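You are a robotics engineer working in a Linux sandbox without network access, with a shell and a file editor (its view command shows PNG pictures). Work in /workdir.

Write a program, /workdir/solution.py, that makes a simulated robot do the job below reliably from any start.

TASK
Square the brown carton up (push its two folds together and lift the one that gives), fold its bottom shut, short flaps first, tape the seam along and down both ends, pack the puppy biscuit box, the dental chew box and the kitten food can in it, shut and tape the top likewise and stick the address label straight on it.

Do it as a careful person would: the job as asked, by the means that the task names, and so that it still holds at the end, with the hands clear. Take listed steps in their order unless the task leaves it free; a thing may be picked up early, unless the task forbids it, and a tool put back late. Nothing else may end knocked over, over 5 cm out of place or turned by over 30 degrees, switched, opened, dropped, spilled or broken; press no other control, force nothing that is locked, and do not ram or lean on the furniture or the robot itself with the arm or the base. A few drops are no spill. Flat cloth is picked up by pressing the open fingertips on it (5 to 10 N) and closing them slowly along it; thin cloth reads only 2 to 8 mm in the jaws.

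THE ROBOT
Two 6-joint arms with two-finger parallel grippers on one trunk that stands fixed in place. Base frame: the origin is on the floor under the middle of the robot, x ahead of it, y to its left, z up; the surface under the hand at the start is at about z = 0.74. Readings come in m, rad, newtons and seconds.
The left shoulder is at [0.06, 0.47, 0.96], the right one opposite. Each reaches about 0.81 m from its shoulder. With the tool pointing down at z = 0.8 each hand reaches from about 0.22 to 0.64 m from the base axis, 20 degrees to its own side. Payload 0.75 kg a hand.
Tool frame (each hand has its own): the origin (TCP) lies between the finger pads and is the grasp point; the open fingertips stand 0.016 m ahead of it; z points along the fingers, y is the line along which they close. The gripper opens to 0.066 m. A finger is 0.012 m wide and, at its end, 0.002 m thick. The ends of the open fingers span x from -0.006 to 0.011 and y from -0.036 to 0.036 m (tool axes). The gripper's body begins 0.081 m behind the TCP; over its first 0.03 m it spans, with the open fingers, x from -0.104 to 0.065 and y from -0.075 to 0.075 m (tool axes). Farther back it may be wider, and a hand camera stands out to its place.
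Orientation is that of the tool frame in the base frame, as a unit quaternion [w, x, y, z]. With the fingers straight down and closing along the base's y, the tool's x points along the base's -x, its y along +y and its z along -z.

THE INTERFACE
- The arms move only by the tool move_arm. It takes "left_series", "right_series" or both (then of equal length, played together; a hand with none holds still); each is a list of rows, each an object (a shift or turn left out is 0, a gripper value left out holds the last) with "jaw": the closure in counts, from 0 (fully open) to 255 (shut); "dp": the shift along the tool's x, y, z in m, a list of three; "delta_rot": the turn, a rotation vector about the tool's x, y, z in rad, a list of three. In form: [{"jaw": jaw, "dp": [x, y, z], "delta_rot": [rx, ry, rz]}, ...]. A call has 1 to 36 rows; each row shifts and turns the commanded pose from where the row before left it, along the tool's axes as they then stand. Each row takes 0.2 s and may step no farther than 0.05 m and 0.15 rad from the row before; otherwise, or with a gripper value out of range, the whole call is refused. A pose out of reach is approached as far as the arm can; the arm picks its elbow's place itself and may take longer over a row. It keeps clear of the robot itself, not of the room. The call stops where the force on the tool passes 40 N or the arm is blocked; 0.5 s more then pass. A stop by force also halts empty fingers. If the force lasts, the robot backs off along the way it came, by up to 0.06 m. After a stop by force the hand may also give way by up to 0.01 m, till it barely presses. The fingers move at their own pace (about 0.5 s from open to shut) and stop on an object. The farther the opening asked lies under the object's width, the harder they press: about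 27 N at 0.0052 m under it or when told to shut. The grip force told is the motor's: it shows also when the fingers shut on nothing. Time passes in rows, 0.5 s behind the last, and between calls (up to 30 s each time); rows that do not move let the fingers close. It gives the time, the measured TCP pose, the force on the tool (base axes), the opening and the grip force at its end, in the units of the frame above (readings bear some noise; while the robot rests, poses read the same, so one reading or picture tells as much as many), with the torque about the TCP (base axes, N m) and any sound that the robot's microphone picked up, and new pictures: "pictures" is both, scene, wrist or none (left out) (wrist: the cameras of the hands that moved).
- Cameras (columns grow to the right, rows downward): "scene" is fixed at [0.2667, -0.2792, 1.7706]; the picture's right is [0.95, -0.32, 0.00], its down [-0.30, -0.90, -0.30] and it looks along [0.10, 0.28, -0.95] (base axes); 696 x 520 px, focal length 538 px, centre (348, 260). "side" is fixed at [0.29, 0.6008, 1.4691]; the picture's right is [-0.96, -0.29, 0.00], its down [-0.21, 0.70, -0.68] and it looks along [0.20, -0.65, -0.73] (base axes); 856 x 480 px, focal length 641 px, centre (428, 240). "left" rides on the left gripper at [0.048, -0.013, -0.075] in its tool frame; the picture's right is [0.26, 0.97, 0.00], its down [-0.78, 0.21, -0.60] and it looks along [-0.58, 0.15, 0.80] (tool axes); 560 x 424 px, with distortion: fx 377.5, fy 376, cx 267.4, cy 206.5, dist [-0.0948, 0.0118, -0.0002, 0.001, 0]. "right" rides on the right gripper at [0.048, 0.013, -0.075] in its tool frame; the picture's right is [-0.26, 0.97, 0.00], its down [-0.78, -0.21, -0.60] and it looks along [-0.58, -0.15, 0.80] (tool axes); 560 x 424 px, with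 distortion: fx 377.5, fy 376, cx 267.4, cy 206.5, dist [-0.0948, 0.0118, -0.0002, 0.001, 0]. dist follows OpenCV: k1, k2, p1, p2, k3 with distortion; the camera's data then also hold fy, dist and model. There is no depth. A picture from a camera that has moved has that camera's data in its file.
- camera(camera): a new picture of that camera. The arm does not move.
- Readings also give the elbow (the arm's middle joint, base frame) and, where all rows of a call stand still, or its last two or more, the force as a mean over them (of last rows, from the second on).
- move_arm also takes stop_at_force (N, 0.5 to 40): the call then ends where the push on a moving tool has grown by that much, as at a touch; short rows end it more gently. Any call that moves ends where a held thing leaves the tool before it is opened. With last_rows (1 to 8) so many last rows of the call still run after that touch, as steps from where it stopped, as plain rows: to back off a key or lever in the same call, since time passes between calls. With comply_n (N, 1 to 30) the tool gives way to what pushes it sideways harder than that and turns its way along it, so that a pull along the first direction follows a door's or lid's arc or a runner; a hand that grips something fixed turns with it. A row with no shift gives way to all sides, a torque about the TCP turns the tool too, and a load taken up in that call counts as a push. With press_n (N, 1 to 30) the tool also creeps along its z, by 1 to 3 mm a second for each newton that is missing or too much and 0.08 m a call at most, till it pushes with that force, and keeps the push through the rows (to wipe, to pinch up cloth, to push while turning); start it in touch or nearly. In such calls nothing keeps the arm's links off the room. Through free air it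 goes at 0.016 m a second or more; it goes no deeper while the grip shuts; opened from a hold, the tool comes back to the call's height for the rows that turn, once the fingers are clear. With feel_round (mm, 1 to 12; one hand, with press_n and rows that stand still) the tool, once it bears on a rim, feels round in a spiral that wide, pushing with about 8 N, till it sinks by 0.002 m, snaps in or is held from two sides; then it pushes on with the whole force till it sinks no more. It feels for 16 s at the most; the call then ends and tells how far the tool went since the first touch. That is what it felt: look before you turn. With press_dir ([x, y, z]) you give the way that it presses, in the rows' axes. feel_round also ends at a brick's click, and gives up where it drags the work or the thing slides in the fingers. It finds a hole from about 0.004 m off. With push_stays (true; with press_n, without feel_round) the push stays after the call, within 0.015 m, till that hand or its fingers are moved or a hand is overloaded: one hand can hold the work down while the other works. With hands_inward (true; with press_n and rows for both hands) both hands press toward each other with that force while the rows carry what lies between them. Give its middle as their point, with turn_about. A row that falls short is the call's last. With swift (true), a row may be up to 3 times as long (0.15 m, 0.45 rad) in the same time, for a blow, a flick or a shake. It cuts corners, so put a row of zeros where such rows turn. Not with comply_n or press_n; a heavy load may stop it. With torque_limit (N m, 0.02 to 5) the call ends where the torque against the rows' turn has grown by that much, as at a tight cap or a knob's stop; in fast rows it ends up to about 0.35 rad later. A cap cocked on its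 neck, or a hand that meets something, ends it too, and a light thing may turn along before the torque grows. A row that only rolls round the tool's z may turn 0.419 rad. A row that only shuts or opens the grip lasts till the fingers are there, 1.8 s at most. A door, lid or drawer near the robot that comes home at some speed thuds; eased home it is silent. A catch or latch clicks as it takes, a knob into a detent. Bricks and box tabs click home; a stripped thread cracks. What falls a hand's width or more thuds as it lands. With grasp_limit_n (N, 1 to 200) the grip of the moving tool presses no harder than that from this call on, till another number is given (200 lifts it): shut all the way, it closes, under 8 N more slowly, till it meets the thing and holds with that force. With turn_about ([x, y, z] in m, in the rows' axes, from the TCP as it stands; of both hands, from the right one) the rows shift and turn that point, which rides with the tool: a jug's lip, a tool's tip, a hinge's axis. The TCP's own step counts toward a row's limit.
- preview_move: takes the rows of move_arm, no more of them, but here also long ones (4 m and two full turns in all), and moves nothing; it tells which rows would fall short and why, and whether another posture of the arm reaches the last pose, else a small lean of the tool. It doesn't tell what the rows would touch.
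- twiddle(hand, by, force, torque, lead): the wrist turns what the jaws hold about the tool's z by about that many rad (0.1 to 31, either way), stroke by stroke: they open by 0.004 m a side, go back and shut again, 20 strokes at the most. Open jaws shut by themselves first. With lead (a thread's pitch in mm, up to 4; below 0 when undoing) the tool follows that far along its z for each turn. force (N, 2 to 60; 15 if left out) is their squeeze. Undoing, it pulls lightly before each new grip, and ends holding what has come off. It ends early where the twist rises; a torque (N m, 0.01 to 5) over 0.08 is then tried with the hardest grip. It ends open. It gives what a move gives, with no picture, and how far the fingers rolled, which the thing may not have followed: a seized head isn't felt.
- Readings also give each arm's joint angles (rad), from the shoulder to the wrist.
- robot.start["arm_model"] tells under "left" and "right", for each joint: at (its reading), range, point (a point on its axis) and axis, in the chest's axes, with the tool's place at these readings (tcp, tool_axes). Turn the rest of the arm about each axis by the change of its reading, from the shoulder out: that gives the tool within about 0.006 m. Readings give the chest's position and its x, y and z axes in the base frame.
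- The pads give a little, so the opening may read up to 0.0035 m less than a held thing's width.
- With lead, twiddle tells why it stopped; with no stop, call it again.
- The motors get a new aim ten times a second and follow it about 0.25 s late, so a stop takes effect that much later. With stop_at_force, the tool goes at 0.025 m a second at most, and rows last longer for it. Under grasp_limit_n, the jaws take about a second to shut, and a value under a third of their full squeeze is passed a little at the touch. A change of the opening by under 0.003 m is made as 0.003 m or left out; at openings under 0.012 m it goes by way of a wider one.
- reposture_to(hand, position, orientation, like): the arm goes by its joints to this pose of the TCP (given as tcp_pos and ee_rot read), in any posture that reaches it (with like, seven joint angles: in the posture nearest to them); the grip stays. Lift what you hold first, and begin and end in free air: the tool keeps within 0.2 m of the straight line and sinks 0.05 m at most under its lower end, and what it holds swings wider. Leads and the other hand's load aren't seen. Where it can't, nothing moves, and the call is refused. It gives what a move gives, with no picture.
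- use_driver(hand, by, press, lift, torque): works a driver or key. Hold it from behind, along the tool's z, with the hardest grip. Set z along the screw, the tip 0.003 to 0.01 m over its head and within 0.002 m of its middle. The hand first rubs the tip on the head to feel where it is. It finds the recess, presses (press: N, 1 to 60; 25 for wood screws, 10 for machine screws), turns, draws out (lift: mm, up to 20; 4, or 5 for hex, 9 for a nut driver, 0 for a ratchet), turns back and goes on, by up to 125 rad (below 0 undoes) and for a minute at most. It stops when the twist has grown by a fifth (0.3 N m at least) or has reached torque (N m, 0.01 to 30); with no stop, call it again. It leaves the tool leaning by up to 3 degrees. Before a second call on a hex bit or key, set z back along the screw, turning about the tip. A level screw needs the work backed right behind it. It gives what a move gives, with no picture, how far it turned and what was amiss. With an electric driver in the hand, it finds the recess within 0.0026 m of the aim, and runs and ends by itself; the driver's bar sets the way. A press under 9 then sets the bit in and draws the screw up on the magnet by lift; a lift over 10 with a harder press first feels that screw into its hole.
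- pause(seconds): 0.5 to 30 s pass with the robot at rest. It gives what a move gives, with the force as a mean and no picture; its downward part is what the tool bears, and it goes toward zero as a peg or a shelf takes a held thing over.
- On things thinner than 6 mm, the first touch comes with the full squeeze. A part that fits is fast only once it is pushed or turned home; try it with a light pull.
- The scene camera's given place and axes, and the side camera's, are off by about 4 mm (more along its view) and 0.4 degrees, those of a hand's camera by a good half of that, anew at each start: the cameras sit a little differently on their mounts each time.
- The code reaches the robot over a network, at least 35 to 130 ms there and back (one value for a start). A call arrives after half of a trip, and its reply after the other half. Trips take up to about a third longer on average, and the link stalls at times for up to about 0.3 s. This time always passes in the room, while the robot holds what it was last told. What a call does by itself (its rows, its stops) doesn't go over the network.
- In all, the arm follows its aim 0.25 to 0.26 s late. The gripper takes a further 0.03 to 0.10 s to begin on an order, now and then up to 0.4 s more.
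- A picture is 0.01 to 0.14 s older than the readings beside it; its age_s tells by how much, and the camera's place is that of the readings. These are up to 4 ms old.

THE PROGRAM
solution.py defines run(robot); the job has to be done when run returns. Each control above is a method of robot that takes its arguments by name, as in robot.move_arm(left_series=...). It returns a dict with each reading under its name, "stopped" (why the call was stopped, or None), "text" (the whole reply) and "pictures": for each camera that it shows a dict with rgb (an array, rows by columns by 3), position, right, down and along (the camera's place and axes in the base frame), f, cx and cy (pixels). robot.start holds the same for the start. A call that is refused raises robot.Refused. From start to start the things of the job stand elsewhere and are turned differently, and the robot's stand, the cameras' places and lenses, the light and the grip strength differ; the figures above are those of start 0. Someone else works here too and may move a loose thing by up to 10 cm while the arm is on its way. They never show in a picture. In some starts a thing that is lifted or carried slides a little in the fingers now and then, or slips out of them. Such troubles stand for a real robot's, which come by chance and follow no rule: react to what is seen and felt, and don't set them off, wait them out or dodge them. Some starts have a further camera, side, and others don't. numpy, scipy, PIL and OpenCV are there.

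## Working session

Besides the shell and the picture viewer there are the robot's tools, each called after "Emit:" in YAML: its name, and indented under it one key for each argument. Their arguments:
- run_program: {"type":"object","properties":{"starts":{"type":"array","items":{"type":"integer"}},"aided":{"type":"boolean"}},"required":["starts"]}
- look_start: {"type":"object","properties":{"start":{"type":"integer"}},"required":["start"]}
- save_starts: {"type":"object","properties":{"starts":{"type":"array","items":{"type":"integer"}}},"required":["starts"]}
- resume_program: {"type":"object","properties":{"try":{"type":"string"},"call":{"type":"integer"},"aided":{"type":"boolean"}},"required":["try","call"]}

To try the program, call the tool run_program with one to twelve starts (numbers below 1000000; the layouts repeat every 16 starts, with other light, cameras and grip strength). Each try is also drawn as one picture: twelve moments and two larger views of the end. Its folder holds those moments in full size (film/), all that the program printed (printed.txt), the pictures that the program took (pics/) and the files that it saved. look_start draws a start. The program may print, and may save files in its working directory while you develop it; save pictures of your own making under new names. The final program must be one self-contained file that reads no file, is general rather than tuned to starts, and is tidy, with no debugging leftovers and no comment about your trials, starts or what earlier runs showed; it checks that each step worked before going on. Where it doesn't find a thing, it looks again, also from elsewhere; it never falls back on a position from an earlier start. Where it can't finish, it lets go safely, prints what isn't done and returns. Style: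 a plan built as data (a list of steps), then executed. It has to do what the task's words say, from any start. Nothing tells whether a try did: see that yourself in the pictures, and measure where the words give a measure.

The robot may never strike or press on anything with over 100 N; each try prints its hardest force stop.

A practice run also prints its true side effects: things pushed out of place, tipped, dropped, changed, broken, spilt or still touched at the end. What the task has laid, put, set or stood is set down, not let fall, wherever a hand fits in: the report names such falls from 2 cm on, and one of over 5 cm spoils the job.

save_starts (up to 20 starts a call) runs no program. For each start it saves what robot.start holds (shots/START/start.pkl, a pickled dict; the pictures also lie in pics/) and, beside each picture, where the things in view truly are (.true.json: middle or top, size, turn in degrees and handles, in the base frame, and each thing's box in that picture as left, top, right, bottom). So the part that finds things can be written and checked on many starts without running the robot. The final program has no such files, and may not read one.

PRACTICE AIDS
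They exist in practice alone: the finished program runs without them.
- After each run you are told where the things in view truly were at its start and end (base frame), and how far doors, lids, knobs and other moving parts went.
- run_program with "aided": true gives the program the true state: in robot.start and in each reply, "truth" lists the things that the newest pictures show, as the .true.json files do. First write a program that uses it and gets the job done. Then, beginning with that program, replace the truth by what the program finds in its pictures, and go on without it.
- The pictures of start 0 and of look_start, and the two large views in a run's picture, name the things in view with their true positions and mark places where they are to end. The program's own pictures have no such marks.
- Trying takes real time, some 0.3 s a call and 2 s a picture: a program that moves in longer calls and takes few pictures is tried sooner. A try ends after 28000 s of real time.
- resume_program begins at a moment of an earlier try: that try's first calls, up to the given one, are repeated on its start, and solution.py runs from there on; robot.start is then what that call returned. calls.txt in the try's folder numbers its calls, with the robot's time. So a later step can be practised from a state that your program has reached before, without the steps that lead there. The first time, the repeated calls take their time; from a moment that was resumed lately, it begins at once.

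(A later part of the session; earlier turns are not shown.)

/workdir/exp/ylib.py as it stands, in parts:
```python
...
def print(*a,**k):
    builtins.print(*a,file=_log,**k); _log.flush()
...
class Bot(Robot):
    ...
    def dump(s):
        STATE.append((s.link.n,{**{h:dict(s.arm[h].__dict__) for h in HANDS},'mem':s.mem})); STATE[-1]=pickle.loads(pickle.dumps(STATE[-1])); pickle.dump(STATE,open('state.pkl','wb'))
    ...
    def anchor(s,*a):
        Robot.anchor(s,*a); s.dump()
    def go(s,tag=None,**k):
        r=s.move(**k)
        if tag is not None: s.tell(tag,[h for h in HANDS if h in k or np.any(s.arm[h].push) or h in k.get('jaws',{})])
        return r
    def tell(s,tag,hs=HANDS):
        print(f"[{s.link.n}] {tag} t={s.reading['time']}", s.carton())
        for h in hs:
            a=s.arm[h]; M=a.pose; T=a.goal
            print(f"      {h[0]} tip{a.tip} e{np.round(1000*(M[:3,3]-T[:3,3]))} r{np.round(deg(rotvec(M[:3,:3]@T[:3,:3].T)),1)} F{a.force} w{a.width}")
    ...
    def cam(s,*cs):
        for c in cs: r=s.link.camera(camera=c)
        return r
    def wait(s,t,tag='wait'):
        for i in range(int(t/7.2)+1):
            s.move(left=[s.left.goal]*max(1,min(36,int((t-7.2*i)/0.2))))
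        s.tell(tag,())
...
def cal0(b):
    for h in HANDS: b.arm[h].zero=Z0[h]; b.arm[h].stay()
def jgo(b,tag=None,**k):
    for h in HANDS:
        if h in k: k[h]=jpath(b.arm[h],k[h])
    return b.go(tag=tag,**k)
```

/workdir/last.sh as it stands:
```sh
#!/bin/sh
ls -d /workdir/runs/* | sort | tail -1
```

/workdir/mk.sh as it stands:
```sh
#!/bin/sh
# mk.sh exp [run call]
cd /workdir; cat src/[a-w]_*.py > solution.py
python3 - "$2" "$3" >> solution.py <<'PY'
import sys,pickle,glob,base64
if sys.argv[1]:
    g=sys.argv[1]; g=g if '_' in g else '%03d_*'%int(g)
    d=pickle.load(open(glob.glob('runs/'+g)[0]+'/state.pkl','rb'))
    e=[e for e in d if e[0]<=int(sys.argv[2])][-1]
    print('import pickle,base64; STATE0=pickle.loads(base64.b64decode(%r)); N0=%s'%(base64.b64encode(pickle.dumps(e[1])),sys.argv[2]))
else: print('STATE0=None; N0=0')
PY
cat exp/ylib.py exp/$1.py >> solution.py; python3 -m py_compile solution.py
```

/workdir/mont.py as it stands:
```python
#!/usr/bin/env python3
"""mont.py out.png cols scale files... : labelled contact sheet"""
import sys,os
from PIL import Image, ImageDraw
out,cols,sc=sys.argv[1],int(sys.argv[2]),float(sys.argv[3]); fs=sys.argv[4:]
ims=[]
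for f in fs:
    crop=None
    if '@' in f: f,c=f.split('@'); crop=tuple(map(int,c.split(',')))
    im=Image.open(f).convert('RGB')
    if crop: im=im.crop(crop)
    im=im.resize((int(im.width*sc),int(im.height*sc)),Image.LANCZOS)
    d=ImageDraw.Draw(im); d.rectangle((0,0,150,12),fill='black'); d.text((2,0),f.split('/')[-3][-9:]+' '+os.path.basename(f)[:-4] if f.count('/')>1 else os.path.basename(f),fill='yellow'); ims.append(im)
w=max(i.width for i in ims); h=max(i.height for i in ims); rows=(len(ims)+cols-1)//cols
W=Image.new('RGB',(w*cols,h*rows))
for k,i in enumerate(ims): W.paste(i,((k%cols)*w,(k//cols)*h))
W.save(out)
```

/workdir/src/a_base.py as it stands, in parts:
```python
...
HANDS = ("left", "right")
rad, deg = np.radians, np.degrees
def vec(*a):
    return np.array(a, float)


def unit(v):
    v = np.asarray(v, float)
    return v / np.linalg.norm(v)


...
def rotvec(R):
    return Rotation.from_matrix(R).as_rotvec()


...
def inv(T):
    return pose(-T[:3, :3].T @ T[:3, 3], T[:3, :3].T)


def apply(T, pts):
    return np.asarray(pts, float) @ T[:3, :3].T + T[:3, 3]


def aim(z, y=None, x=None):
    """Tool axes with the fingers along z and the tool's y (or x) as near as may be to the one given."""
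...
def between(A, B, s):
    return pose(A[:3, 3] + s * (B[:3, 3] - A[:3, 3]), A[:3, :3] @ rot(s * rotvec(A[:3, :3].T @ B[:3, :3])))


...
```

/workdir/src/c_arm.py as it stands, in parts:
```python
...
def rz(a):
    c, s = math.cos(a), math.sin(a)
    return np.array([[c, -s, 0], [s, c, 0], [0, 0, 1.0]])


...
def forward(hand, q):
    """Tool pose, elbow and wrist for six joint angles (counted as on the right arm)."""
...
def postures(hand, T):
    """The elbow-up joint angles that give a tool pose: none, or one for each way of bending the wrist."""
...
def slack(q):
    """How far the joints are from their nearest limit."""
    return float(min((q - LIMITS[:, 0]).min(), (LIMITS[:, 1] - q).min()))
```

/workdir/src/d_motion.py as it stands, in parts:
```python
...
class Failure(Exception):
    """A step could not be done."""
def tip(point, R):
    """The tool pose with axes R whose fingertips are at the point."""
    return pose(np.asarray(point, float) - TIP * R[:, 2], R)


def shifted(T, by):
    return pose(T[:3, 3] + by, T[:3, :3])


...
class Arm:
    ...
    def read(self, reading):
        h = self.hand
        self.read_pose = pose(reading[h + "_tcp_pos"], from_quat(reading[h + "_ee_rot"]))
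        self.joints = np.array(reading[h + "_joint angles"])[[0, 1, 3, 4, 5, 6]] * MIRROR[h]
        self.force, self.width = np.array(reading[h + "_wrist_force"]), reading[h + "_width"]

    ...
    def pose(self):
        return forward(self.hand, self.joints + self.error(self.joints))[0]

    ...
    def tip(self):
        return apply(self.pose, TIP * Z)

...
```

View /workdir/v/m.png

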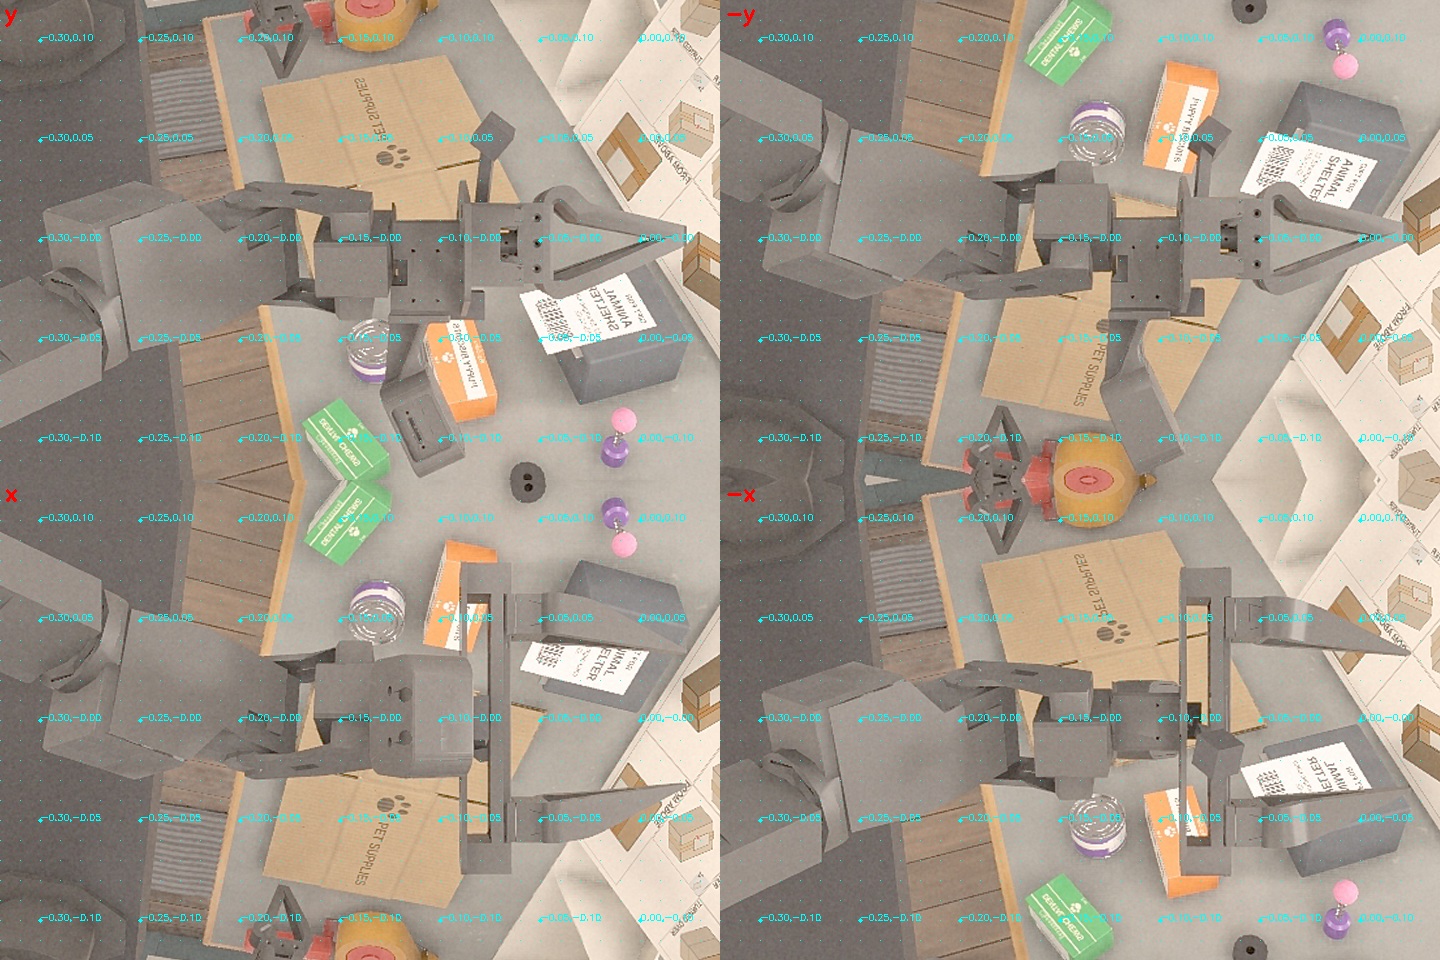

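```bash
cd /workdir; cat > exp/grip.py <<'E'
def box_pts(x,y,z,step=0.01):
    g=[np.linspace(a,b,max(2,int(math.ceil((b-a)/step))+1)) for a,b in (x,y,z)]
    P=np.stack(np.meshgrid(*g,indexing='ij'),-1); m=np.ones(P.shape[:3],bool); m[1:-1,1:-1,1:-1]=False
    return P[m]
def finger_pts(w):
    P=[]
    for z in np.arange(0.016,-0.076,-0.005):
        hx=min(0.003+(0.016-z)*0.32,0.023); t=min(0.002+(0.016-z)*0.37,0.025)
        for s in (1,-1): P+=[(x,s*(w/2+y),z) for x in (-hx,0,hx) for y in (0,t)]
    return np.array(P)
def body_pts(h):
    s=-0.013 if h=='left' else 0.013
    return np.vstack([box_pts((-0.035,0.022),(-0.075,0.075),(-0.098,-0.073)),box_pts((0.02,0.062),(s-0.012,s+0.012),(-0.09,-0.068)),
      box_pts((-0.04,0.02),(-0.022,0.022),(-0.135,-0.098)),box_pts((-0.105,-0.04),(-0.027,0.027),(-0.14,-0.097)),box_pts((-0.032,0.032),(-0.032,0.032),(-0.215,-0.135))])
BODY={h:body_pts(h) for h in HANDS}
def arm_pts(h,T,w=0.0,q=None,fingers=True):
    P=[apply(T,BODY[h])]
    if fingers: P.append(apply(T,finger_pts(w)))
    if q is not None:
        _,e,wr=forward(h,q); R=aim(wr-e,x=[0.01,0.02,1]); P.append(apply(pose(wr,R),box_pts((-0.035,0.035),(-0.035,0.035),(-0.3,0.0),0.025)))
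    return np.vstack(P)
def best_q(h,T):
    c=[q for q in postures(h,T) if slack(q)>0.03 and q[4]>0]
    return c[0] if c else None
E
echo "exec(open('/workdir/exp/grip.py').read())" >> exp/off.py
cat > /tmp/t.py <<'E'
exec(open('/workdir/exp/off.py').read())
for h,p in (('left',vec(0.329,-0.10,0.747)),('right',vec(0.329,-0.12,0.747))):
  res=[]
  for a in np.arange(0.3,1.2,0.1):
    for b in np.arange(-1.6,1.7,0.2):
      for r in np.arange(0,6.28,0.2618):
        R=aim([a,b,-1],y=Y)@rz(r); T=tip(p,R); q=best_q(h,T)
        if q is None or slack(q)<0.2: continue
        P=arm_pts(h,T,0,None,False); w=forward(h,q)[2]
        cl=p[0]-P[:,0].max(); low=P[:,2].min()-0.74
        if cl>0.012: res.append((w[0],a,b,round(r,2),cl,low,q))
  res.sort(key=lambda t:-t[0])
  for r in res[:8]: print(h,np.array(r[:6]),r[6])
E
python3 /tmp/t.py; grep -n "preview" -r exp/*.py | head -5
```

```text
left [ 0.1906  0.9    -0.4     2.36    0.0132  0.0124] [-1.3194  0.9797  1.2205  1.0446  0.6896  0.3913]
left [ 0.1884  1.1    -0.8     2.09    0.0134 -0.0036] [-1.3029  0.9323  1.4413  1.6526  0.5289 -0.4198]
left [ 0.1822  1.     -0.4     2.36    0.0181  0.0071] [-1.3362  0.9974  1.2106  1.1124  0.7307  0.3382]
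left [ 0.1822  1.     -0.4     2.62    0.0134  0.0105] [-1.3362  0.9974  1.2106  1.1124  0.7307  0.6   ]
left [ 0.1809  1.1    -0.6     2.09    0.0151 -0.0003] [-1.3285  0.9636  1.338   1.3788  0.6275 -0.1665]
left [ 0.1809  1.1    -0.6     2.36    0.0163 -0.0022] [-1.3285  0.9636  1.338   1.3788  0.6275  0.0953]
left [ 0.1809  1.1    -0.6     2.62    0.013   0.0004] [-1.3285  0.9636  1.338   1.3788  0.6275  0.3571]
left [ 0.1748  1.1    -0.4     2.09    0.016   0.0025] [-1.351   1.0157  1.1983  1.1663  0.7711  0.0362]
right [0.1906 0.9    0.4    3.93   0.0132 0.0124] [ 1.1456  0.5636  2.2178 -2.0449  0.552   0.6289]
right [ 0.1906  0.9    -0.4     3.4     0.0128  0.0131] [ 1.2634  0.751   1.7337 -0.9521  1.0277 -0.8328]
right [ 0.1884  1.1    -0.8     3.14    0.0134 -0.0124] [ 1.2942  0.8978  1.5222 -0.9001  1.3066 -1.1043]
right [ 0.1884  1.1     0.8     4.19    0.0134 -0.0036] [ 1.0927  0.6189  2.3344 -2.5983  0.7717  1.3336]
right [ 0.1862  0.9    -0.2     3.4     0.0129  0.0174] [ 1.2515  0.6814  1.8718 -1.0904  0.8641 -0.7129]
right [0.1862 0.9    0.2    3.67   0.0129 0.0219] [ 1.1933  0.583   2.1209 -1.6297  0.5966  0.0114]
right [ 0.1846  0.9    -0.      3.67    0.0167  0.0211] [ 1.2287  0.6234  2.0034 -1.3064  0.7114 -0.2665]
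right [ 0.1822  1.     -0.4     3.14    0.0135  0.0044] [ 1.2804  0.7591  1.753  -1.0144  1.0342 -1.0166]
exp/e9.py:4:    r=preview(b,'right',[tip([0.305,y0,0.9],RR),tip([0.305,y0,0.75],RR)]); print({k:v for k,v in r.items()})
exp/e9.py:9:            r=preview(b,'right',[W(1.1),W(0.74)])
exp/xlib.py:105:def preview(b,h,Ts):
exp/xlib.py:109:    return b.robot.preview_move(**{h+'_series':rows})
```

```bash
cd /workdir; cat > /tmp/t.py <<'E'
exec(open('/workdir/exp/off.py').read())
h='left'
for y0 in (-0.04,-0.06,-0.09):
 for wx in (0.235,0.215):
  p=vec(0.329,y0,0.747); res=[]
  for a in np.arange(0.3,1.2,0.05):
    for b in np.arange(-1.8,0.1,0.1):
      for r in np.arange(0,6.28,0.1309):
        R=aim([a,b,-1],y=Y)@rz(r); T=tip(p,R); q=best_q(h,T)
        if q is None or slack(q)<0.2: continue
        w=forward(h,q)[2]
        if w[0]<wx: continue
        F=apply(T,finger_pts(0)); 
        if F[:,0].max()>0.3335: continue
        P=arm_pts(h,T,0,None,False); m=P[:,1]>0.01
        low=min(P[m,2].min()-0.74 if m.any() else 1, P[:,2].min()-0.71)
        if low<0.048: continue
        m=P[:,0]>0.322
        ang=deg(np.arctan2(P[m,2]-0.748,0.007-P[m,1])).min() if m.any() else 180
        res.append((ang,w[0],a,b,round(r,2),low,q))
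  res.sort(key=lambda t:-t[0])
  for r in res[:3]: print(y0,wx,np.array(r[:6]),r[6])
E
time python3 /tmp/t.py
```

```text
-0.04 0.235 [77.4443  0.2436  0.45   -0.3     3.01    0.0502] [-1.1858  0.7973  1.4586  0.5545  0.5335  1.4508]
-0.04 0.235 [76.5526  0.2518  0.4    -0.3     3.01    0.0527] [-1.1696  0.7964  1.4467  0.4551  0.5362  1.5426]
-0.04 0.235 [75.8154  0.2458  0.45   -0.4     3.27    0.0484] [-1.168   0.7701  1.538   0.602   0.3996  1.6728]
-0.04 0.215 [77.522   0.2266  0.55   -0.2     2.88    0.0486] [-1.232   0.8388  1.3864  0.673   0.6767  1.2093]
-0.04 0.215 [77.4443  0.2436  0.45   -0.3     3.01    0.0502] [-1.1858  0.7973  1.4586  0.5545  0.5335  1.4508]
-0.04 0.215 [76.5526  0.2518  0.4    -0.3     3.01    0.0527] [-1.1696  0.7964  1.4467  0.4551  0.5362  1.5426]
-0.06 0.235 [65.574   0.2436  0.45   -0.3     3.01    0.0502] [-1.2006  0.8488  1.3505  0.5156  0.5881  1.486 ]
-0.06 0.235 [65.5285  0.2409  0.5    -0.5     0.26    0.0503] [-1.1822  0.7985  1.5161  0.7484  0.3341 -1.4727]
-0.06 0.235 [65.393   0.2381  0.5    -0.4     0.      0.0495] [-1.1994  0.8201  1.4452  0.6595  0.4565 -1.6543]
-0.06 0.215 [66.7875  0.2309  0.55   -0.4     0.      0.0483] [-1.2142  0.8238  1.4516  0.7608  0.4674 -1.7473]
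-0.06 0.215 [66.1985  0.2284  0.55   -0.3     6.15    0.0513] [-1.2302  0.8541  1.3683  0.6847  0.5948 -1.8081]
-0.06 0.215 [66.1406  0.2266  0.55   -0.2     2.88    0.0486] [-1.2448  0.8942  1.2701  0.6317  0.7314  1.2537]
-0.09 0.235 [60.4182  0.2411  0.6    -0.9     0.79    0.0485] [-1.1706  0.8394  1.5654  2.089   0.1585 -2.2318]
-0.09 0.235 [59.1385  0.2374  0.6    -0.8     0.65    0.0491] [-1.1858  0.842   1.5298  1.5638  0.1818 -1.8501]
-0.09 0.235 [58.3717  0.2374  0.6    -0.8     0.79    0.0521] [-1.1858  0.842   1.5298  1.5638  0.1818 -1.7192]
-0.09 0.215 [60.7904  0.224   0.6    -0.4     6.02    0.0558] [-1.2479  0.9075  1.2877  0.7461  0.5565 -1.9846]
-0.09 0.215 [60.527   0.2175  0.65   -0.4     6.02    0.0552] [-1.2606  0.913   1.2903  0.8196  0.571  -2.0485]
-0.09 0.215 [60.4182  0.2411  0.6    -0.9     0.79    0.0485] [-1.1706  0.8394  1.5654  2.089   0.1585 -2.2318]
real	0m12.632s
user	0m12.714s
sys	0m0.054s
```

```bash
cd /workdir; cat > exp/e23.py <<'E'
def main(b):
    cal0(b)
    for h in HANDS: b.anchor(h)
    RR=aim([0.1,0.6,-1],y=Y); y0=-0.04
    RL=aim([0.45,-0.3,-1],y=Y)@rz(3.01)
    def at(t,r=0.162): return tip([0.345,-0.233-r*math.cos(rad(t)),0.744+r*math.sin(rad(t-2))],RR)
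    jgo(b,None,left=tip([0.31,y0,0.79],RL),right=tip([0.345,-0.42,0.80],RR),jaws={'left':0,'right':0})
    b.go('low',left=tip([0.312,y0,0.750],RL),right=tip([0.345,-0.415,0.744],RR),speed=0.01)
    b.go('in',left=tip([0.328,y0,0.750],RL),speed=0.003)
    b.go('pin',left=tip([0.327,y0,0.747],RL),push={'left':[0,0,-14]},speed=0.003)
    b.cam('left')
    b.go('under',right=at(2),speed=0.003)
    for t in (10,30,50,60,70):
        t0=b.mem.get('t',2); b.mem['t']=t
        b.go(f'arc {t}',right=[at(a,0.162-a*0.0002) for a in np.linspace(t0,t,5)[1:]],push={'right':[0,1.5,0.5] if t<40 else [0,0.5,0]},speed=0.005)
    b.cam('side')
    b.go('unpin',left=tip([0.327,y0,0.753],RL),push={'left':[0,0,0]},speed=0.003)
    b.wait(3)
    b.cam('side')
E
./mk.sh e23
```

```text
(no output)
```

Emit:
run_program:
  starts: [0]
  aided: true

```text
start 0: the program ran to its end; ended at 38 s after 18 calls; force stops 0; side effects: none; picture: runs/027_start0/film.png
truly, at the start (base frame, m): brown carton middle [0.46, -0.113, 0.742], turned -90.0 degrees; puppy biscuit box middle [0.445, 0.137, 0.759], turned -86.0 degrees; brown carton inside top [0.415, -0.113, 0.828], turned -90.0 degrees; dental chew box middle [0.316, 0.192, 0.756], turned 68.0 degrees; kitten food can middle [0.369, 0.095, 0.759], turned -88.0 degrees; address label middle [0.575, 0.147, 0.815], turned -90.0 degrees; brown carton left bottom flap middle [0.37, -0.077, 0.749], turned to 0.0 degrees (shut 90.0, open 0.0); brown carton front bottom flap middle [0.366, -0.113, 0.742], turned to 0.0 degrees (shut 90.0, open 0.0); brown carton left wall middle [0.46, -0.077, 0.749], turned to 2.0 degrees (shut 90.0, open 0.0); orange ball middle [0.327, 0.301, 0.762], turned -90.0 degrees;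 brown carton back bottom flap middle [0.366, -0.282, 0.752], turned to 0.0 degrees (shut 90.0, open 0.0); blue ball middle [0.389, 0.301, 0.762], turned -90.0 degrees; brown carton back wall middle [0.46, -0.282, 0.752], turned to 178.0 degrees (shut 90.0, open 0.0); brown carton left top flap middle [0.55, -0.077, 0.749], turned to 0.0 degrees (shut 90.0, open 0.0); brown carton front top flap middle [0.554, -0.113, 0.742], turned to 0.0 degrees (shut 90.0, open 0.0); thumb nut middle [0.47, 0.27, 0.747], turned -90.0 degrees
truly, at the end (base frame, m): brown carton middle [0.463, -0.111, 0.742], turned -91.0 degrees; puppy biscuit box middle [0.445, 0.137, 0.759], turned -86.0 degrees; brown carton inside top [0.418, -0.11, 0.828], turned -91.0 degrees; dental chew box middle [0.316, 0.192, 0.756], turned 68.0 degrees; kitten food can middle [0.369, 0.095, 0.759], turned -88.0 degrees; address label middle [0.575, 0.147, 0.815], turned -90.0 degrees; brown carton left bottom flap middle [0.373, -0.074, 0.749], turned to 0.0 degrees (shut 90.0, open 0.0); brown carton front bottom flap middle [0.369, -0.109, 0.742], turned to 0.0 degrees (shut 90.0, open 0.0); brown carton left wall middle [0.463, -0.076, 0.749], turned to 2.0 degrees (shut 90.0, open 0.0); brown carton back bottom flap middle [0.366, -0.279, 0.752], turned to 0.1 degrees (shut 90.0, open 0.0); brown carton back wall middle [0.46, -0.281, 0.752], turned to 178.0 degrees (shut 90.0, open 0.0); brown carton left top flap middle [0.553, -0.077, 0.749], turned to 0.0 degrees (shut 90.0, open 0.0); brown carton front top flap middle [0.556, -0.113, 0.742], turned to 0.0 degrees (shut 90.0, open 0.0); brown carton back top flap middle [0.553, -0.282, 0.752], turned to 0.0 degrees (shut 90.0, open 0.0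); red tape gun middle [0.474, -0.515, 0.769], turned 5.0 degrees; label feeder middle [0.601, 0.147, 0.777], turned -90.0 degrees
truly, parts that move: brown carton left bottom flap turns from 90 (shut) to 0 (open) degrees: 0 at the start, 0 to 0 on the way, 0 at the end; brown carton front bottom flap turns from 90 (shut) to 0 (open) degrees: 0 at the start, 0 to 0 on the way, 0 at the end; brown carton left wall turns from 90 (shut) to 0 (open) degrees: 2 at the start, 2 to 2 on the way, 2 at the end; brown carton back bottom flap turns from 90 (shut) to 0 (open) degrees: 0 at the start, 0 to 0.1 on the way, 0.1 at the end; brown carton back wall turns from 90 (shut) to 0 (open) degrees: 178 at the start, 178 to 178 on the way, 178 at the end; brown carton left top flap turns from 90 (shut) to 0 (open) degrees: 0 at the start, 0 to 0 on the way, 0 at the end; brown carton front top flap turns from 90 (shut) to 0 (open) degrees: 0 at the start, 0 to 0 on the way, 0 at the end; brown carton back top flap turns from 90 (shut) to 0 (open) degrees: 0 at the start, 0 to 0 on the way, 0 at the end
```

```bash
cd /workdir; d=$(./last.sh); cat $d/log.txt; ./mont.py v/m.png 3 0.6 $(ls $d/pics/*.png | tail -n +5)
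```

```text
   TXT 5 left hand out of reach, approached as far as the arm can: row 2 (row 2: the arm would meet the robot's body; short by 0.006 m and 0.0 rad)
[5] low t=12.0 C[0.46, -0.113, 0.742] yaw-90.0 tilt0 bw=178.0 lw=2.0 
      l tip[ 0.311 -0.04   0.782] e[0. 0. 0.] r[0. 0. 0.] F[ 0.4 -0.1  1.1] w0.0
      r tip[ 0.345 -0.417  0.78 ] e[0. 0. 0.] r[0. 0. 0.] F[1.3 0.4 1.3] w0.0
   TXT 6 left hand out of reach, approached as far as the arm can: row 5 (row 5: the arm would meet the robot's body; short by 0.003 m and 0.0 rad)
[6] in t=13.6 C[0.46, -0.113, 0.742] yaw-90.0 tilt0 bw=178.0 lw=2.0 
      l tip[ 0.316 -0.043  0.78 ] e[0. 0. 0.] r[0. 0. 0.] F[-0.5  3.5  0.6] w0.0
   TXT 7 left hand out of reach, approached as far as the arm can: row 3 (row 3: the arm would meet the robot's body; short by 0.004 m and 0.0 rad)
[7] pin t=14.9 C[0.46, -0.113, 0.742] yaw-90.0 tilt0 bw=178.0 lw=2.0 
      l tip[ 0.321 -0.045  0.778] e[0. 0. 0.] r[0. 0. 0.] F[-2.   2.3  1.3] w0.0
[9] under t=19.0 C[0.461, -0.112, 0.742] yaw-90.0 tilt0 bw=178.0 lw=2.0 
      r tip[ 0.349 -0.397  0.75 ] e[ 3. -2.  6.] r[-0.  -1.5 -0.1] F[-0.7 -0.9  1.1] w0.0
[10] arc 10 t=21.3 C[0.463, -0.111, 0.742] yaw-91.0 tilt0 bw=178.0 lw=2.0 
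      r tip[ 0.349 -0.39   0.775] e[4. 0. 8.] r[ 0.3 -1.4  0.2] F[ 2.  -0.2 -2.1] w0.0
[11] arc 30 t=24.5 C[0.463, -0.111, 0.742] yaw-91.0 tilt0 bw=178.0 lw=2.0 
      r tip[ 0.347 -0.369  0.825] e[ 2. -1.  8.] r[ 0.2 -1.3  0.2] F[-0.9  0.  -2. ] w0.0
[12] arc 50 t=27.5 C[0.463, -0.111, 0.742] yaw-91.0 tilt0 bw=178.0 lw=2.0 
      r tip[ 0.345 -0.332  0.865] e[ 0. -2.  8.] r[ 0.1 -1.2  0.1] F[ 0.4 -0.6 -2.9] w0.0
[13] arc 60 t=29.8 C[0.463, -0.111, 0.742] yaw-91.0 tilt0 bw=178.0 lw=2.0 
      r tip[ 0.346 -0.31   0.879] e[ 0. -2.  8.] r[ 0.1 -1.5  0.2] F[-0.1 -0.4 -1.6] w0.0
[14] arc 70 t=32.0 C[0.463, -0.111, 0.742] yaw-91.0 tilt0 bw=178.0 lw=2.0 
      r tip[ 0.347 -0.285  0.89 ] e[ 1. -2.  8.] r[-0.  -1.4  0.2] F[ 0.  -0.1 -1.8] w0.0
   TXT 16 left hand out of reach, approached as far as the arm can: row 9 (row 9: the arm would meet the robot's body; short by 0.003 m and 0.0 rad)
[16] unpin t=34.6 C[0.463, -0.111, 0.742] yaw-91.0 tilt0 bw=178.0 lw=2.0 
      l tip[ 0.331 -0.048  0.771] e[0. 0. 0.] r[0. 0. 0.] F[-1.   3.1  2. ] w0.0
[17] wait t=38.2 C[0.463, -0.111, 0.742] yaw-91.0 tilt0 bw=178.0 lw=2.0 
```

View /workdir/v/m.png

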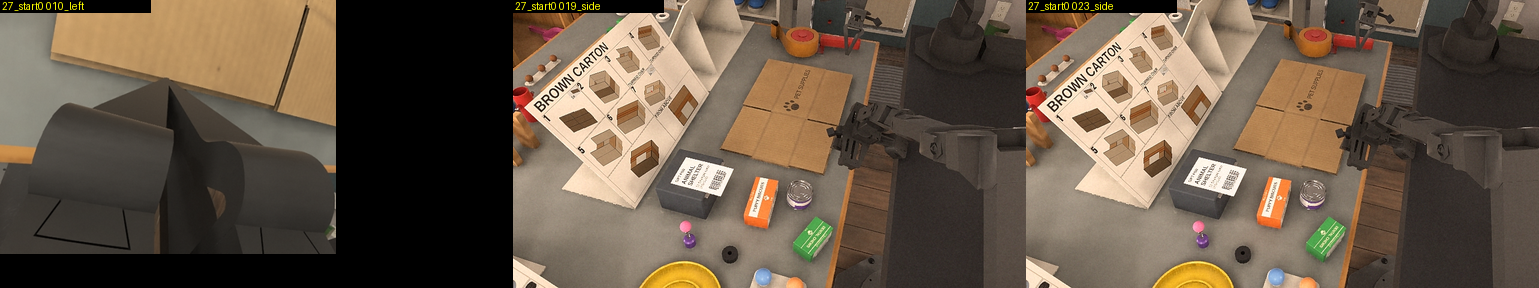

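```bash
cd /workdir; python3 - <<'E'
s=open('exp/ylib.py').read()
s=s.replace("""        if tag is not None: s.tell(""","""        if r and not soft: s.tell('STOP '+str(r)); raise Failure(r)
        if tag is not None: s.tell(""").replace("def go(s,tag=None,**k):","def go(s,tag=None,soft=False,**k):")
open('exp/ylib.py','w').write(s)
E
sed -i 's#cat exp/ylib.py exp/$1.py#cat exp/grip.py exp/ylib.py exp/$1.py#' mk.sh
cat > exp/e24.py <<'E'
import re
def main(b):
    rng=np.random.default_rng(0); out=[]
    for h in HANDS:
        a=b.arm[h]; k=0; sg=1 if h=='left' else -1
        while k<70:
            z=vec(rng.uniform(-0.1,1.5),sg*rng.uniform(-1.2,0.3),-1); R=aim(z,y=Y)@rz(rng.uniform(0,6.28))
            y=sg*rng.uniform(-0.12,0.56); down=rng.random()<0.5
            if down: p1=vec(rng.uniform(0.15,0.28),y,1.02); p2=p1-0.27*Z
            else: p1=vec(0.45,y,rng.uniform(0.75,0.8)); p2=p1-0.25*X
            T1,T2=tip(p1,R),tip(p2,R)
            qs=[best_q(h,between(T1,T2,s)) for s in (0,0.5,1)]
            if any(q is None or slack(q)<0.15 or q[4]<0.2 for q in qs) or np.abs(qs[0]-qs[2]).max()>1.5: continue
            P=[a.read_pose]+[forward(h,a.joints+(qs[0]-a.joints)*s)[0] for s in (0.25,0.5,0.75,1)]+[T2]
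            rows=[{'dp':(inv(A)@B)[:3,3].tolist(),'delta_rot':rotvec((inv(A)@B)[:3,:3]).tolist()} for A,B in zip(P,P[1:])]
            t=b.link._r.preview_move(**{h+'_series':rows})['text']; k+=1
            out.append((h,T1,T2,t))
    pickle.dump(out,open('views.pkl','wb'))
    for o in out[:6]: print(o[3][:400])
E
./mk.sh e24
```

```text
(no output)
```

Emit:
run_program:
  starts: [0]
  aided: true

```text
start 0: the program ran to its end; ended at 16 s after 140 calls; force stops 0; side effects: none; picture: runs/028_start0/film.png
truly, at the start (base frame, m): brown carton middle [0.46, -0.113, 0.742], turned -90.0 degrees; puppy biscuit box middle [0.445, 0.137, 0.759], turned -86.0 degrees; brown carton inside top [0.415, -0.113, 0.828], turned -90.0 degrees; dental chew box middle [0.316, 0.192, 0.756], turned 68.0 degrees; kitten food can middle [0.369, 0.095, 0.759], turned -88.0 degrees; address label middle [0.575, 0.147, 0.815], turned -90.0 degrees; brown carton left bottom flap middle [0.37, -0.077, 0.749], turned to 0.0 degrees (shut 90.0, open 0.0); brown carton front bottom flap middle [0.366, -0.113, 0.742], turned to 0.0 degrees (shut 90.0, open 0.0); brown carton left wall middle [0.46, -0.077, 0.749], turned to 2.0 degrees (shut 90.0, open 0.0); orange ball middle [0.327, 0.301, 0.762], turned -90.0 degrees; brown carton back bottom flap middle [0.366, -0.282, 0.752], turned to 0.0 degrees (shut 90.0, open 0.0); blue ball middle [0.389, 0.301, 0.762], turned -90.0 degrees; brown carton back wall middle [0.46, -0.282, 0.752], turned to 178.0 degrees (shut 90.0, open 0.0); brown carton left top flap middle [0.55, -0.077, 0.749], turned to 0.0 degrees (shut 90.0, open 0.0); brown carton front top flap middle [0.554, -0.113, 0.742], turned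 to 0.0 degrees (shut 90.0, open 0.0); thumb nut middle [0.47, 0.27, 0.747], turned -90.0 degrees
truly, at the end (base frame, m): brown carton middle [0.46, -0.113, 0.742], turned -90.0 degrees; puppy biscuit box middle [0.445, 0.137, 0.759], turned -86.0 degrees; brown carton inside top [0.415, -0.113, 0.828], turned -90.0 degrees; dental chew box middle [0.316, 0.192, 0.756], turned 68.0 degrees; kitten food can middle [0.369, 0.095, 0.759], turned -88.0 degrees; address label middle [0.575, 0.147, 0.815], turned -90.0 degrees; brown carton left bottom flap middle [0.37, -0.077, 0.749], turned to 0.0 degrees (shut 90.0, open 0.0); brown carton front bottom flap middle [0.366, -0.113, 0.742], turned to 0.0 degrees (shut 90.0, open 0.0); brown carton left wall middle [0.46, -0.077, 0.749], turned to 2.0 degrees (shut 90.0, open 0.0); brown carton back bottom flap middle [0.366, -0.282, 0.752], turned to 0.0 degrees (shut 90.0, open 0.0); orange ball middle [0.327, 0.301, 0.762], turned -90.0 degrees; blue ball middle [0.389, 0.301, 0.762], turned -90.0 degrees; brown carton back wall middle [0.46, -0.282, 0.752], turned to 178.0 degrees (shut 90.0, open 0.0); brown carton left top flap middle [0.55, -0.077, 0.749], turned to 0.0 degrees (shut 90.0, open 0.0); brown carton front top flap middle [0.554, -0.113, 0.742], turned to 0.0 degrees (shut 90.0, open 0.0); thumb nut middle [0.47, 0.27, 0.747], turned -90.0 degrees
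truly, parts that move: brown carton left bottom flap turns from 90 (shut) to 0 (open) degrees: 0 at the start, 0 to 0 on the way, 0 at the end; brown carton front bottom flap turns from 90 (shut) to 0 (open) degrees: 0 at the start, 0 to 0 on the way, 0 at the end; brown carton left wall turns from 90 (shut) to 0 (open) degrees: 2 at the start, 2 to 2 on the way, 2 at the end; brown carton back bottom flap turns from 90 (shut) to 0 (open) degrees: 0 at the start, 0 to 0 on the way, 0 at the end; brown carton back wall turns from 90 (shut) to 0 (open) degrees: 178 at the start, 178 to 178 on the way, 178 at the end; brown carton left top flap turns from 90 (shut) to 0 (open) degrees: 0 at the start, 0 to 0 on the way, 0 at the end; brown carton front top flap turns from 90 (shut) to 0 (open) degrees: 0 at the start, 0 to 0 on the way, 0 at the end
```

```bash
cd /workdir; d=$(./last.sh); cat $d/log.txt
```

```text
left hand would fall short: row 5 (row 5: the arm would meet the robot's body; short by 0.083 m and 0.0 rad; no clear posture reaches the last pose from here)
left hand would fall short: row 5 (row 5: the arm would meet the robot's body; short by 0.105 m and 0.0 rad; no clear posture reaches the last pose from here)
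left hand would fall short: row 5 (row 5: the arm would meet the robot's body; short by 0.017 m and 0.0 rad; no clear posture reaches the last pose from here)
left hand would fall short: row 5 (row 5: the arm would meet the robot's body; short by 0.085 m and 0.0 rad; no clear posture reaches the last pose from here)
left hand would fall short: row 5 (row 5: the arm would meet the robot's body; short by 0.073 m and 0.0 rad; no clear posture reaches the last pose from here)
left hand would fall short: row 5 (row 5: the arm would meet the robot's body; short by 0.018 m and 0.0 rad; no clear posture reaches the last pose from here; it does with the tool turned by [-0.052, 0.524, 0.07] rad about the base axes)
```

```bash
cd /workdir; cat > /tmp/t.py <<'E'
exec(open('/workdir/exp/off.py').read())
import re
D=[]
for h,T1,T2,t in pickle.load(open('/workdir/runs/028_start0/views.pkl','rb')):
    m=re.search(r"row (\d) \(row \d: the arm would meet the robot's body; short by ([\d.]+) m",t)
    if not m or m.group(1)!='5': 
        if 'short' not in t: D.append((h,arm_pts(h,T2,0.066,best_q(h,T2)),False,T2))
        continue
    d=unit(T1[:3,3]-T2[:3,3]); T=shifted(T2,d*float(m.group(2)))
    D.append((h,arm_pts(h,T,0.066,best_q(h,T)),True,T))
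def dist(P,p):
    e=np.column_stack([P[:,0]-p[0],P[:,2]-p[1],np.abs(P[:,1])-p[2]])
    return (np.linalg.norm(np.maximum(e,0),axis=1)+np.minimum(e.max(1),0)).min()
r=least_squares(lambda p:[dist(P,p)-p[3] for h,P,c,T in D if c],[0.19,0.85,0.7,0.01],loss='soft_l1',f_scale=0.003)
print(r.x,len(r.fun),np.percentile(r.fun,[0,10,50,90,100]))
for (h,P,c,T),e in zip([d for d in D if d[2]],r.fun):
    if abs(e)>0.008: print(h,T[:3,3],T[:3,2],round(e,3))
print([round(dist(P,r.x)-r.x[3],3) for h,P,c,T in D if not c])
E
python3 /tmp/t.py
```

```text
[ 0.2183  0.8773  0.7    -0.0476] 131 [-0.019  -0.0082 -0.0001  0.0066  0.1461]
left [0.1781 0.4352 0.9174] [ 0.1324  0.2485 -0.9595] 0.068
left [ 0.2796 -0.0706  0.7636] [ 0.7147 -0.2768 -0.6423] -0.013
left [0.1615 0.5606 0.9624] [ 0.7687 -0.2546 -0.5868] 0.096
left [ 0.2368 -0.0673  0.802 ] [ 0.62   -0.2231 -0.7522] -0.012
left [0.3337 0.1676 0.7633] [ 0.8303 -0.0157 -0.5571] -0.013
left [ 0.3178 -0.0279  0.7741] [ 0.6969 -0.3413 -0.6307] -0.012
left [0.1795 0.5022 0.9249] [ 0.0952 -0.5875 -0.8036] 0.08
left [0.3275 0.1971 0.794 ] [ 0.7839  0.0206 -0.6205] -0.013
left [0.2897 0.4105 0.7765] [ 0.083  -0.7601 -0.6445] 0.009
left [0.297  0.0044 0.7619] [ 0.0643 -0.7339 -0.6762] 0.01
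left [0.2401 0.0026 0.7819] [ 0.3142  0.1925 -0.9296] -0.008
left [0.3343 0.0213 0.7702] [ 0.6684 -0.3837 -0.6371] -0.01
left [0.3379 0.0888 0.7769] [ 0.7591 -0.3632 -0.5402] -0.008
left [0.3362 0.1358 0.7951] [ 0.7983  0.0538 -0.5999] -0.011
left [ 0.3223 -0.0982  0.8033] [ 0.6078 -0.4477 -0.6558] -0.008
right [ 0.1854 -0.4737  1.0027] [ 0.5238  0.5957 -0.6089] 0.146
right [ 0.2196 -0.4523  0.8644] [ 0.1564  0.4114 -0.8979] 0.023
right [ 0.3094 -0.0128  0.7626] [ 0.6022  0.1669 -0.7807] -0.01
right [ 0.242  -0.5621  0.7872] [ 0.3741  0.2862 -0.8821] -0.009
right [ 0.161  -0.5535  0.9342] [ 0.4658  0.67   -0.578 ] 0.071
right [ 0.1525 -0.5653  0.8891] [ 0.1777  0.7543 -0.6321] 0.022
right [ 0.2718 -0.5525  0.7646] [ 0.6366  0.5887 -0.4981] -0.019
right [0.2633 0.0594 0.8173] [ 0.6335 -0.0986 -0.7674] -0.009
right [ 0.2315 -0.5255  0.787 ] [-0.0916  0.057  -0.9942] 0.008
right [0.2888 0.1064 0.8018] [ 0.5737  0.5472 -0.6095] -0.009
right [ 0.2308 -0.4868  0.8641] [ 0.2161  0.4242 -0.8794] 0.023
[np.float64(0.01), np.float64(0.025), np.float64(0.003), np.float64(0.009), np.float64(0.012), np.float64(0.005), np.float64(0.034), np.float64(0.008)]
```

```bash
cd /workdir; cat >> exp/grip.py <<'E'
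def stand_gap(P):
    e=np.column_stack([P[:,0]-0.172,P[:,2]-0.833])
    return e.max(1).min()
E
cat > /tmp/t.py <<'E'
exec(open('/workdir/exp/off.py').read())
h='left'
for x0 in (0.329,0.29):
 for y0 in (-0.06,-0.12):
  p=vec(x0,y0,0.747); res=[]
  for a in np.arange(0.3,1.4,0.07):
    for b in np.arange(-1.2,0.4,0.1):
      for r in np.arange(0,6.28,0.1309):
        R=aim([a,b,-1],y=Y)@rz(r); T=tip(p,R); q=best_q(h,T)
        if q is None or slack(q)<0.2: continue
        F=apply(T,finger_pts(0)); 
        if F[:,0].max()>x0+0.0045: continue
        P=arm_pts(h,T,0,q,False); m=P[:,1]>0.01
        low=min(P[m,2].min()-0.74 if m.any() else 1, P[:,2].min()-0.705)
        sg=stand_gap(P-0.012*X)
        if low<0.048 or sg<0.008: continue
        m=P[:,0]>x0-0.007
        ang=deg(np.arctan2(P[m,2]-0.748,0.007-P[m,1])).min() if m.any() else 180
        res.append((ang,min(sg,x0-P[:,0].max()),a,b,round(r,2),low,q))
  res.sort(key=lambda t:(-t[0],-t[1]))
  for r in res[:3]: print(x0,y0,np.array(r[:6]),r[6])
E
time python3 /tmp/t.py
```

```text
0.329 -0.06 [72.1464 -0.0065  0.86   -0.3     0.79    0.0596] [-1.304   0.8941  1.3821  1.0539  0.6922 -1.2232]
0.329 -0.06 [69.6201 -0.0102  0.86   -0.6     0.39    0.0495] [-1.2613  0.8284  1.5788  1.4899  0.4563 -2.0218]
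0.329 -0.06 [68.871  -0.0122  0.79   -0.3     0.92    0.0553] [-1.2896  0.8831  1.3832  0.9909  0.6649 -1.0365]
0.329 -0.12 [62.8312 -0.0165  0.86   -0.5     5.63    0.0516] [-1.3093  1.0022  1.175   1.0316  0.6182 -2.5971]
0.329 -0.12 [61.0008 -0.021   0.86   -0.7     5.89    0.048 ] [-1.283   0.9562  1.311   1.2908  0.4513 -2.5827]
0.329 -0.12 [60.2733 -0.017   0.86   -0.5     5.76    0.0537] [-1.3093  1.0022  1.175   1.0316  0.6182 -2.4662]
0.29 -0.06 [48.5389 -0.0549  0.44   -0.4     6.15    0.0483] [-1.2561  0.7822  1.5095  0.6227  0.4491 -1.824 ]
0.29 -0.06 [48.2642 -0.0651  0.37   -0.4     6.02    0.0491] [-1.2323  0.7789  1.4988  0.4608  0.4411 -1.8059]
0.29 -0.06 [47.7899 -0.0626  0.37   -0.4     6.15    0.0506] [-1.2323  0.7789  1.4988  0.4608  0.4411 -1.675 ]
0.29 -0.12 [43.5068 -0.0564  0.51   -0.8     6.02    0.0512] [-1.2583  0.8713  1.4458  1.1367  0.1926 -2.428 ]
0.29 -0.12 [42.791  -0.0628  0.44   -0.8     6.02    0.0505] [-1.238   0.8671  1.4422  0.8576  0.1514 -2.1705]
0.29 -0.12 [42.6412 -0.065   0.44   -0.8     6.15    0.0554] [-1.238   0.8671  1.4422  0.8576  0.1514 -2.0396]
real	0m10.794s
user	0m10.943s
sys	0m0.048s
```

```bash
cd /workdir; cat > exp/e23.py <<'E'
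def main(b):
    cal0(b)
    for h in HANDS: b.anchor(h)
    RR=aim([0.1,0.6,-1],y=Y); y0=-0.04
    RL=aim([0.84,-0.3,-1],y=Y)@rz(0.79)
    def at(t,r=0.162): return tip([0.345,-0.233-r*math.cos(rad(t)),0.744+r*math.sin(rad(t-2))],RR)
    jgo(b,None,left=tip([0.32,y0,0.79],RL),right=tip([0.345,-0.42,0.80],RR),jaws={'left':0,'right':0})
    b.go('low',left=tip([0.317,y0,0.750],RL),right=tip([0.345,-0.415,0.744],RR),speed=0.01)
    b.go('in',left=tip([0.328,y0,0.750],RL),speed=0.003)
    b.go('pin',left=tip([0.327,y0,0.747],RL),push={'left':[0,0,-14]},speed=0.003)
    b.cam('left')
    b.go('under',right=at(2),speed=0.003)
    for t in (10,30,45,60,70,78):
        t0=b.mem.get('t',2); b.mem['t']=t
        b.go(f'arc {t}',right=[at(a,0.162-a*0.0002) for a in np.linspace(t0,t,5)[1:]],push={'right':[0,1.5,0.5] if t<40 else [0,0.5,0]},speed=0.005)
    b.cam('side')
    b.go('unpin',left=tip([0.327,y0,0.753],RL),push={'left':[0,0,0]},speed=0.003)
    b.wait(3)
    b.cam('side')
E
./mk.sh e23
```

```text
(no output)
```

Emit:
run_program:
  starts: [0]
  aided: true

```text
start 0: the program ran to its end; ended at 37 s after 18 calls; force stops 0; side effects: none; picture: runs/029_start0/film.png
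truly, at the start (base frame, m): brown carton middle [0.46, -0.113, 0.742], turned -90.0 degrees; puppy biscuit box middle [0.445, 0.137, 0.759], turned -86.0 degrees; brown carton inside top [0.415, -0.113, 0.828], turned -90.0 degrees; dental chew box middle [0.316, 0.192, 0.756], turned 68.0 degrees; kitten food can middle [0.369, 0.095, 0.759], turned -88.0 degrees; address label middle [0.575, 0.147, 0.815], turned -90.0 degrees; brown carton left bottom flap middle [0.37, -0.077, 0.749], turned to 0.0 degrees (shut 90.0, open 0.0); brown carton front bottom flap middle [0.366, -0.113, 0.742], turned to 0.0 degrees (shut 90.0, open 0.0); brown carton left wall middle [0.46, -0.077, 0.749], turned to 2.0 degrees (shut 90.0, open 0.0); orange ball middle [0.327, 0.301, 0.762], turned -90.0 degrees; brown carton back bottom flap middle [0.366, -0.282, 0.752], turned to 0.0 degrees (shut 90.0, open 0.0); blue ball middle [0.389, 0.301, 0.762], turned -90.0 degrees; brown carton back wall middle [0.46, -0.282, 0.752], turned to 178.0 degrees (shut 90.0, open 0.0); brown carton left top flap middle [0.55, -0.077, 0.749], turned to 0.0 degrees (shut 90.0, open 0.0); brown carton front top flap middle [0.554, -0.113, 0.742], turned to 0.0 degrees (shut 90.0, open 0.0); thumb nut middle [0.47, 0.27, 0.747], turned -90.0 degrees
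truly, at the end (base frame, m): brown carton middle [0.463, -0.109, 0.742], turned -91.0 degrees; puppy biscuit box middle [0.445, 0.137, 0.759], turned -86.0 degrees; brown carton inside top [0.418, -0.108, 0.829], turned -91.0 degrees; dental chew box middle [0.316, 0.192, 0.756], turned 68.0 degrees; kitten food can middle [0.369, 0.095, 0.759], turned -88.0 degrees; address label middle [0.575, 0.147, 0.815], turned -90.0 degrees; brown carton left bottom flap middle [0.374, -0.072, 0.748], turned to 0.4 degrees (shut 90.0, open 0.0); brown carton front bottom flap middle [0.369, -0.107, 0.742], turned to -0.0 degrees (shut 90.0, open 0.0); brown carton back bottom flap middle [0.365, -0.277, 0.752], turned to 0.0 degrees (shut 90.0, open 0.0); brown carton left wall middle [0.464, -0.074, 0.749], turned to 2.0 degrees (shut 90.0, open 0.0); brown carton right bottom flap middle [0.368, -0.312, 0.745], turned to 0.3 degrees (shut 90.0, open 0.0); brown carton back wall middle [0.459, -0.279, 0.752], turned to 178.0 degrees (shut 90.0, open 0.0); brown carton left top flap middle [0.554, -0.076, 0.749], turned to 0.0 degrees (shut 90.0, open 0.0); brown carton front top flap middle [0.557, -0.111, 0.742], turned to 0.0 degrees (shut 90.0, open 0.0); brown carton back top flap middle [0.553, -0.281, 0.752], turned to 0.0 degrees (shut 90.0, open 0.0); red tape gun middle [0.474, -0.515, 0.769], turned 5.0 degrees
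truly, parts that move: brown carton left bottom flap turns from 90 (shut) to 0 (open) degrees: 0 at the start, 0 to 0.4 on the way, 0.4 at the end; brown carton front bottom flap turns from 90 (shut) to 0 (open) degrees: 0 at the start, 0 to 0 on the way, -0 at the end; brown carton left wall turns from 90 (shut) to 0 (open) degrees: 2 at the start, 2 to 2 on the way, 2 at the end; brown carton back bottom flap turns from 90 (shut) to 0 (open) degrees: 0 at the start, 0 to 0 on the way, 0 at the end; brown carton back wall turns from 90 (shut) to 0 (open) degrees: 178 at the start, 178 to 178 on the way, 178 at the end; brown carton left top flap turns from 90 (shut) to 0 (open) degrees: 0 at the start, 0 to 0 on the way, 0 at the end; brown carton front top flap turns from 90 (shut) to 0 (open) degrees: 0 at the start, 0 to 0 on the way, 0 at the end; brown carton back top flap turns from 90 (shut) to 0 (open) degrees: 0 at the start, 0 to 0 on the way, 0 at the end
```

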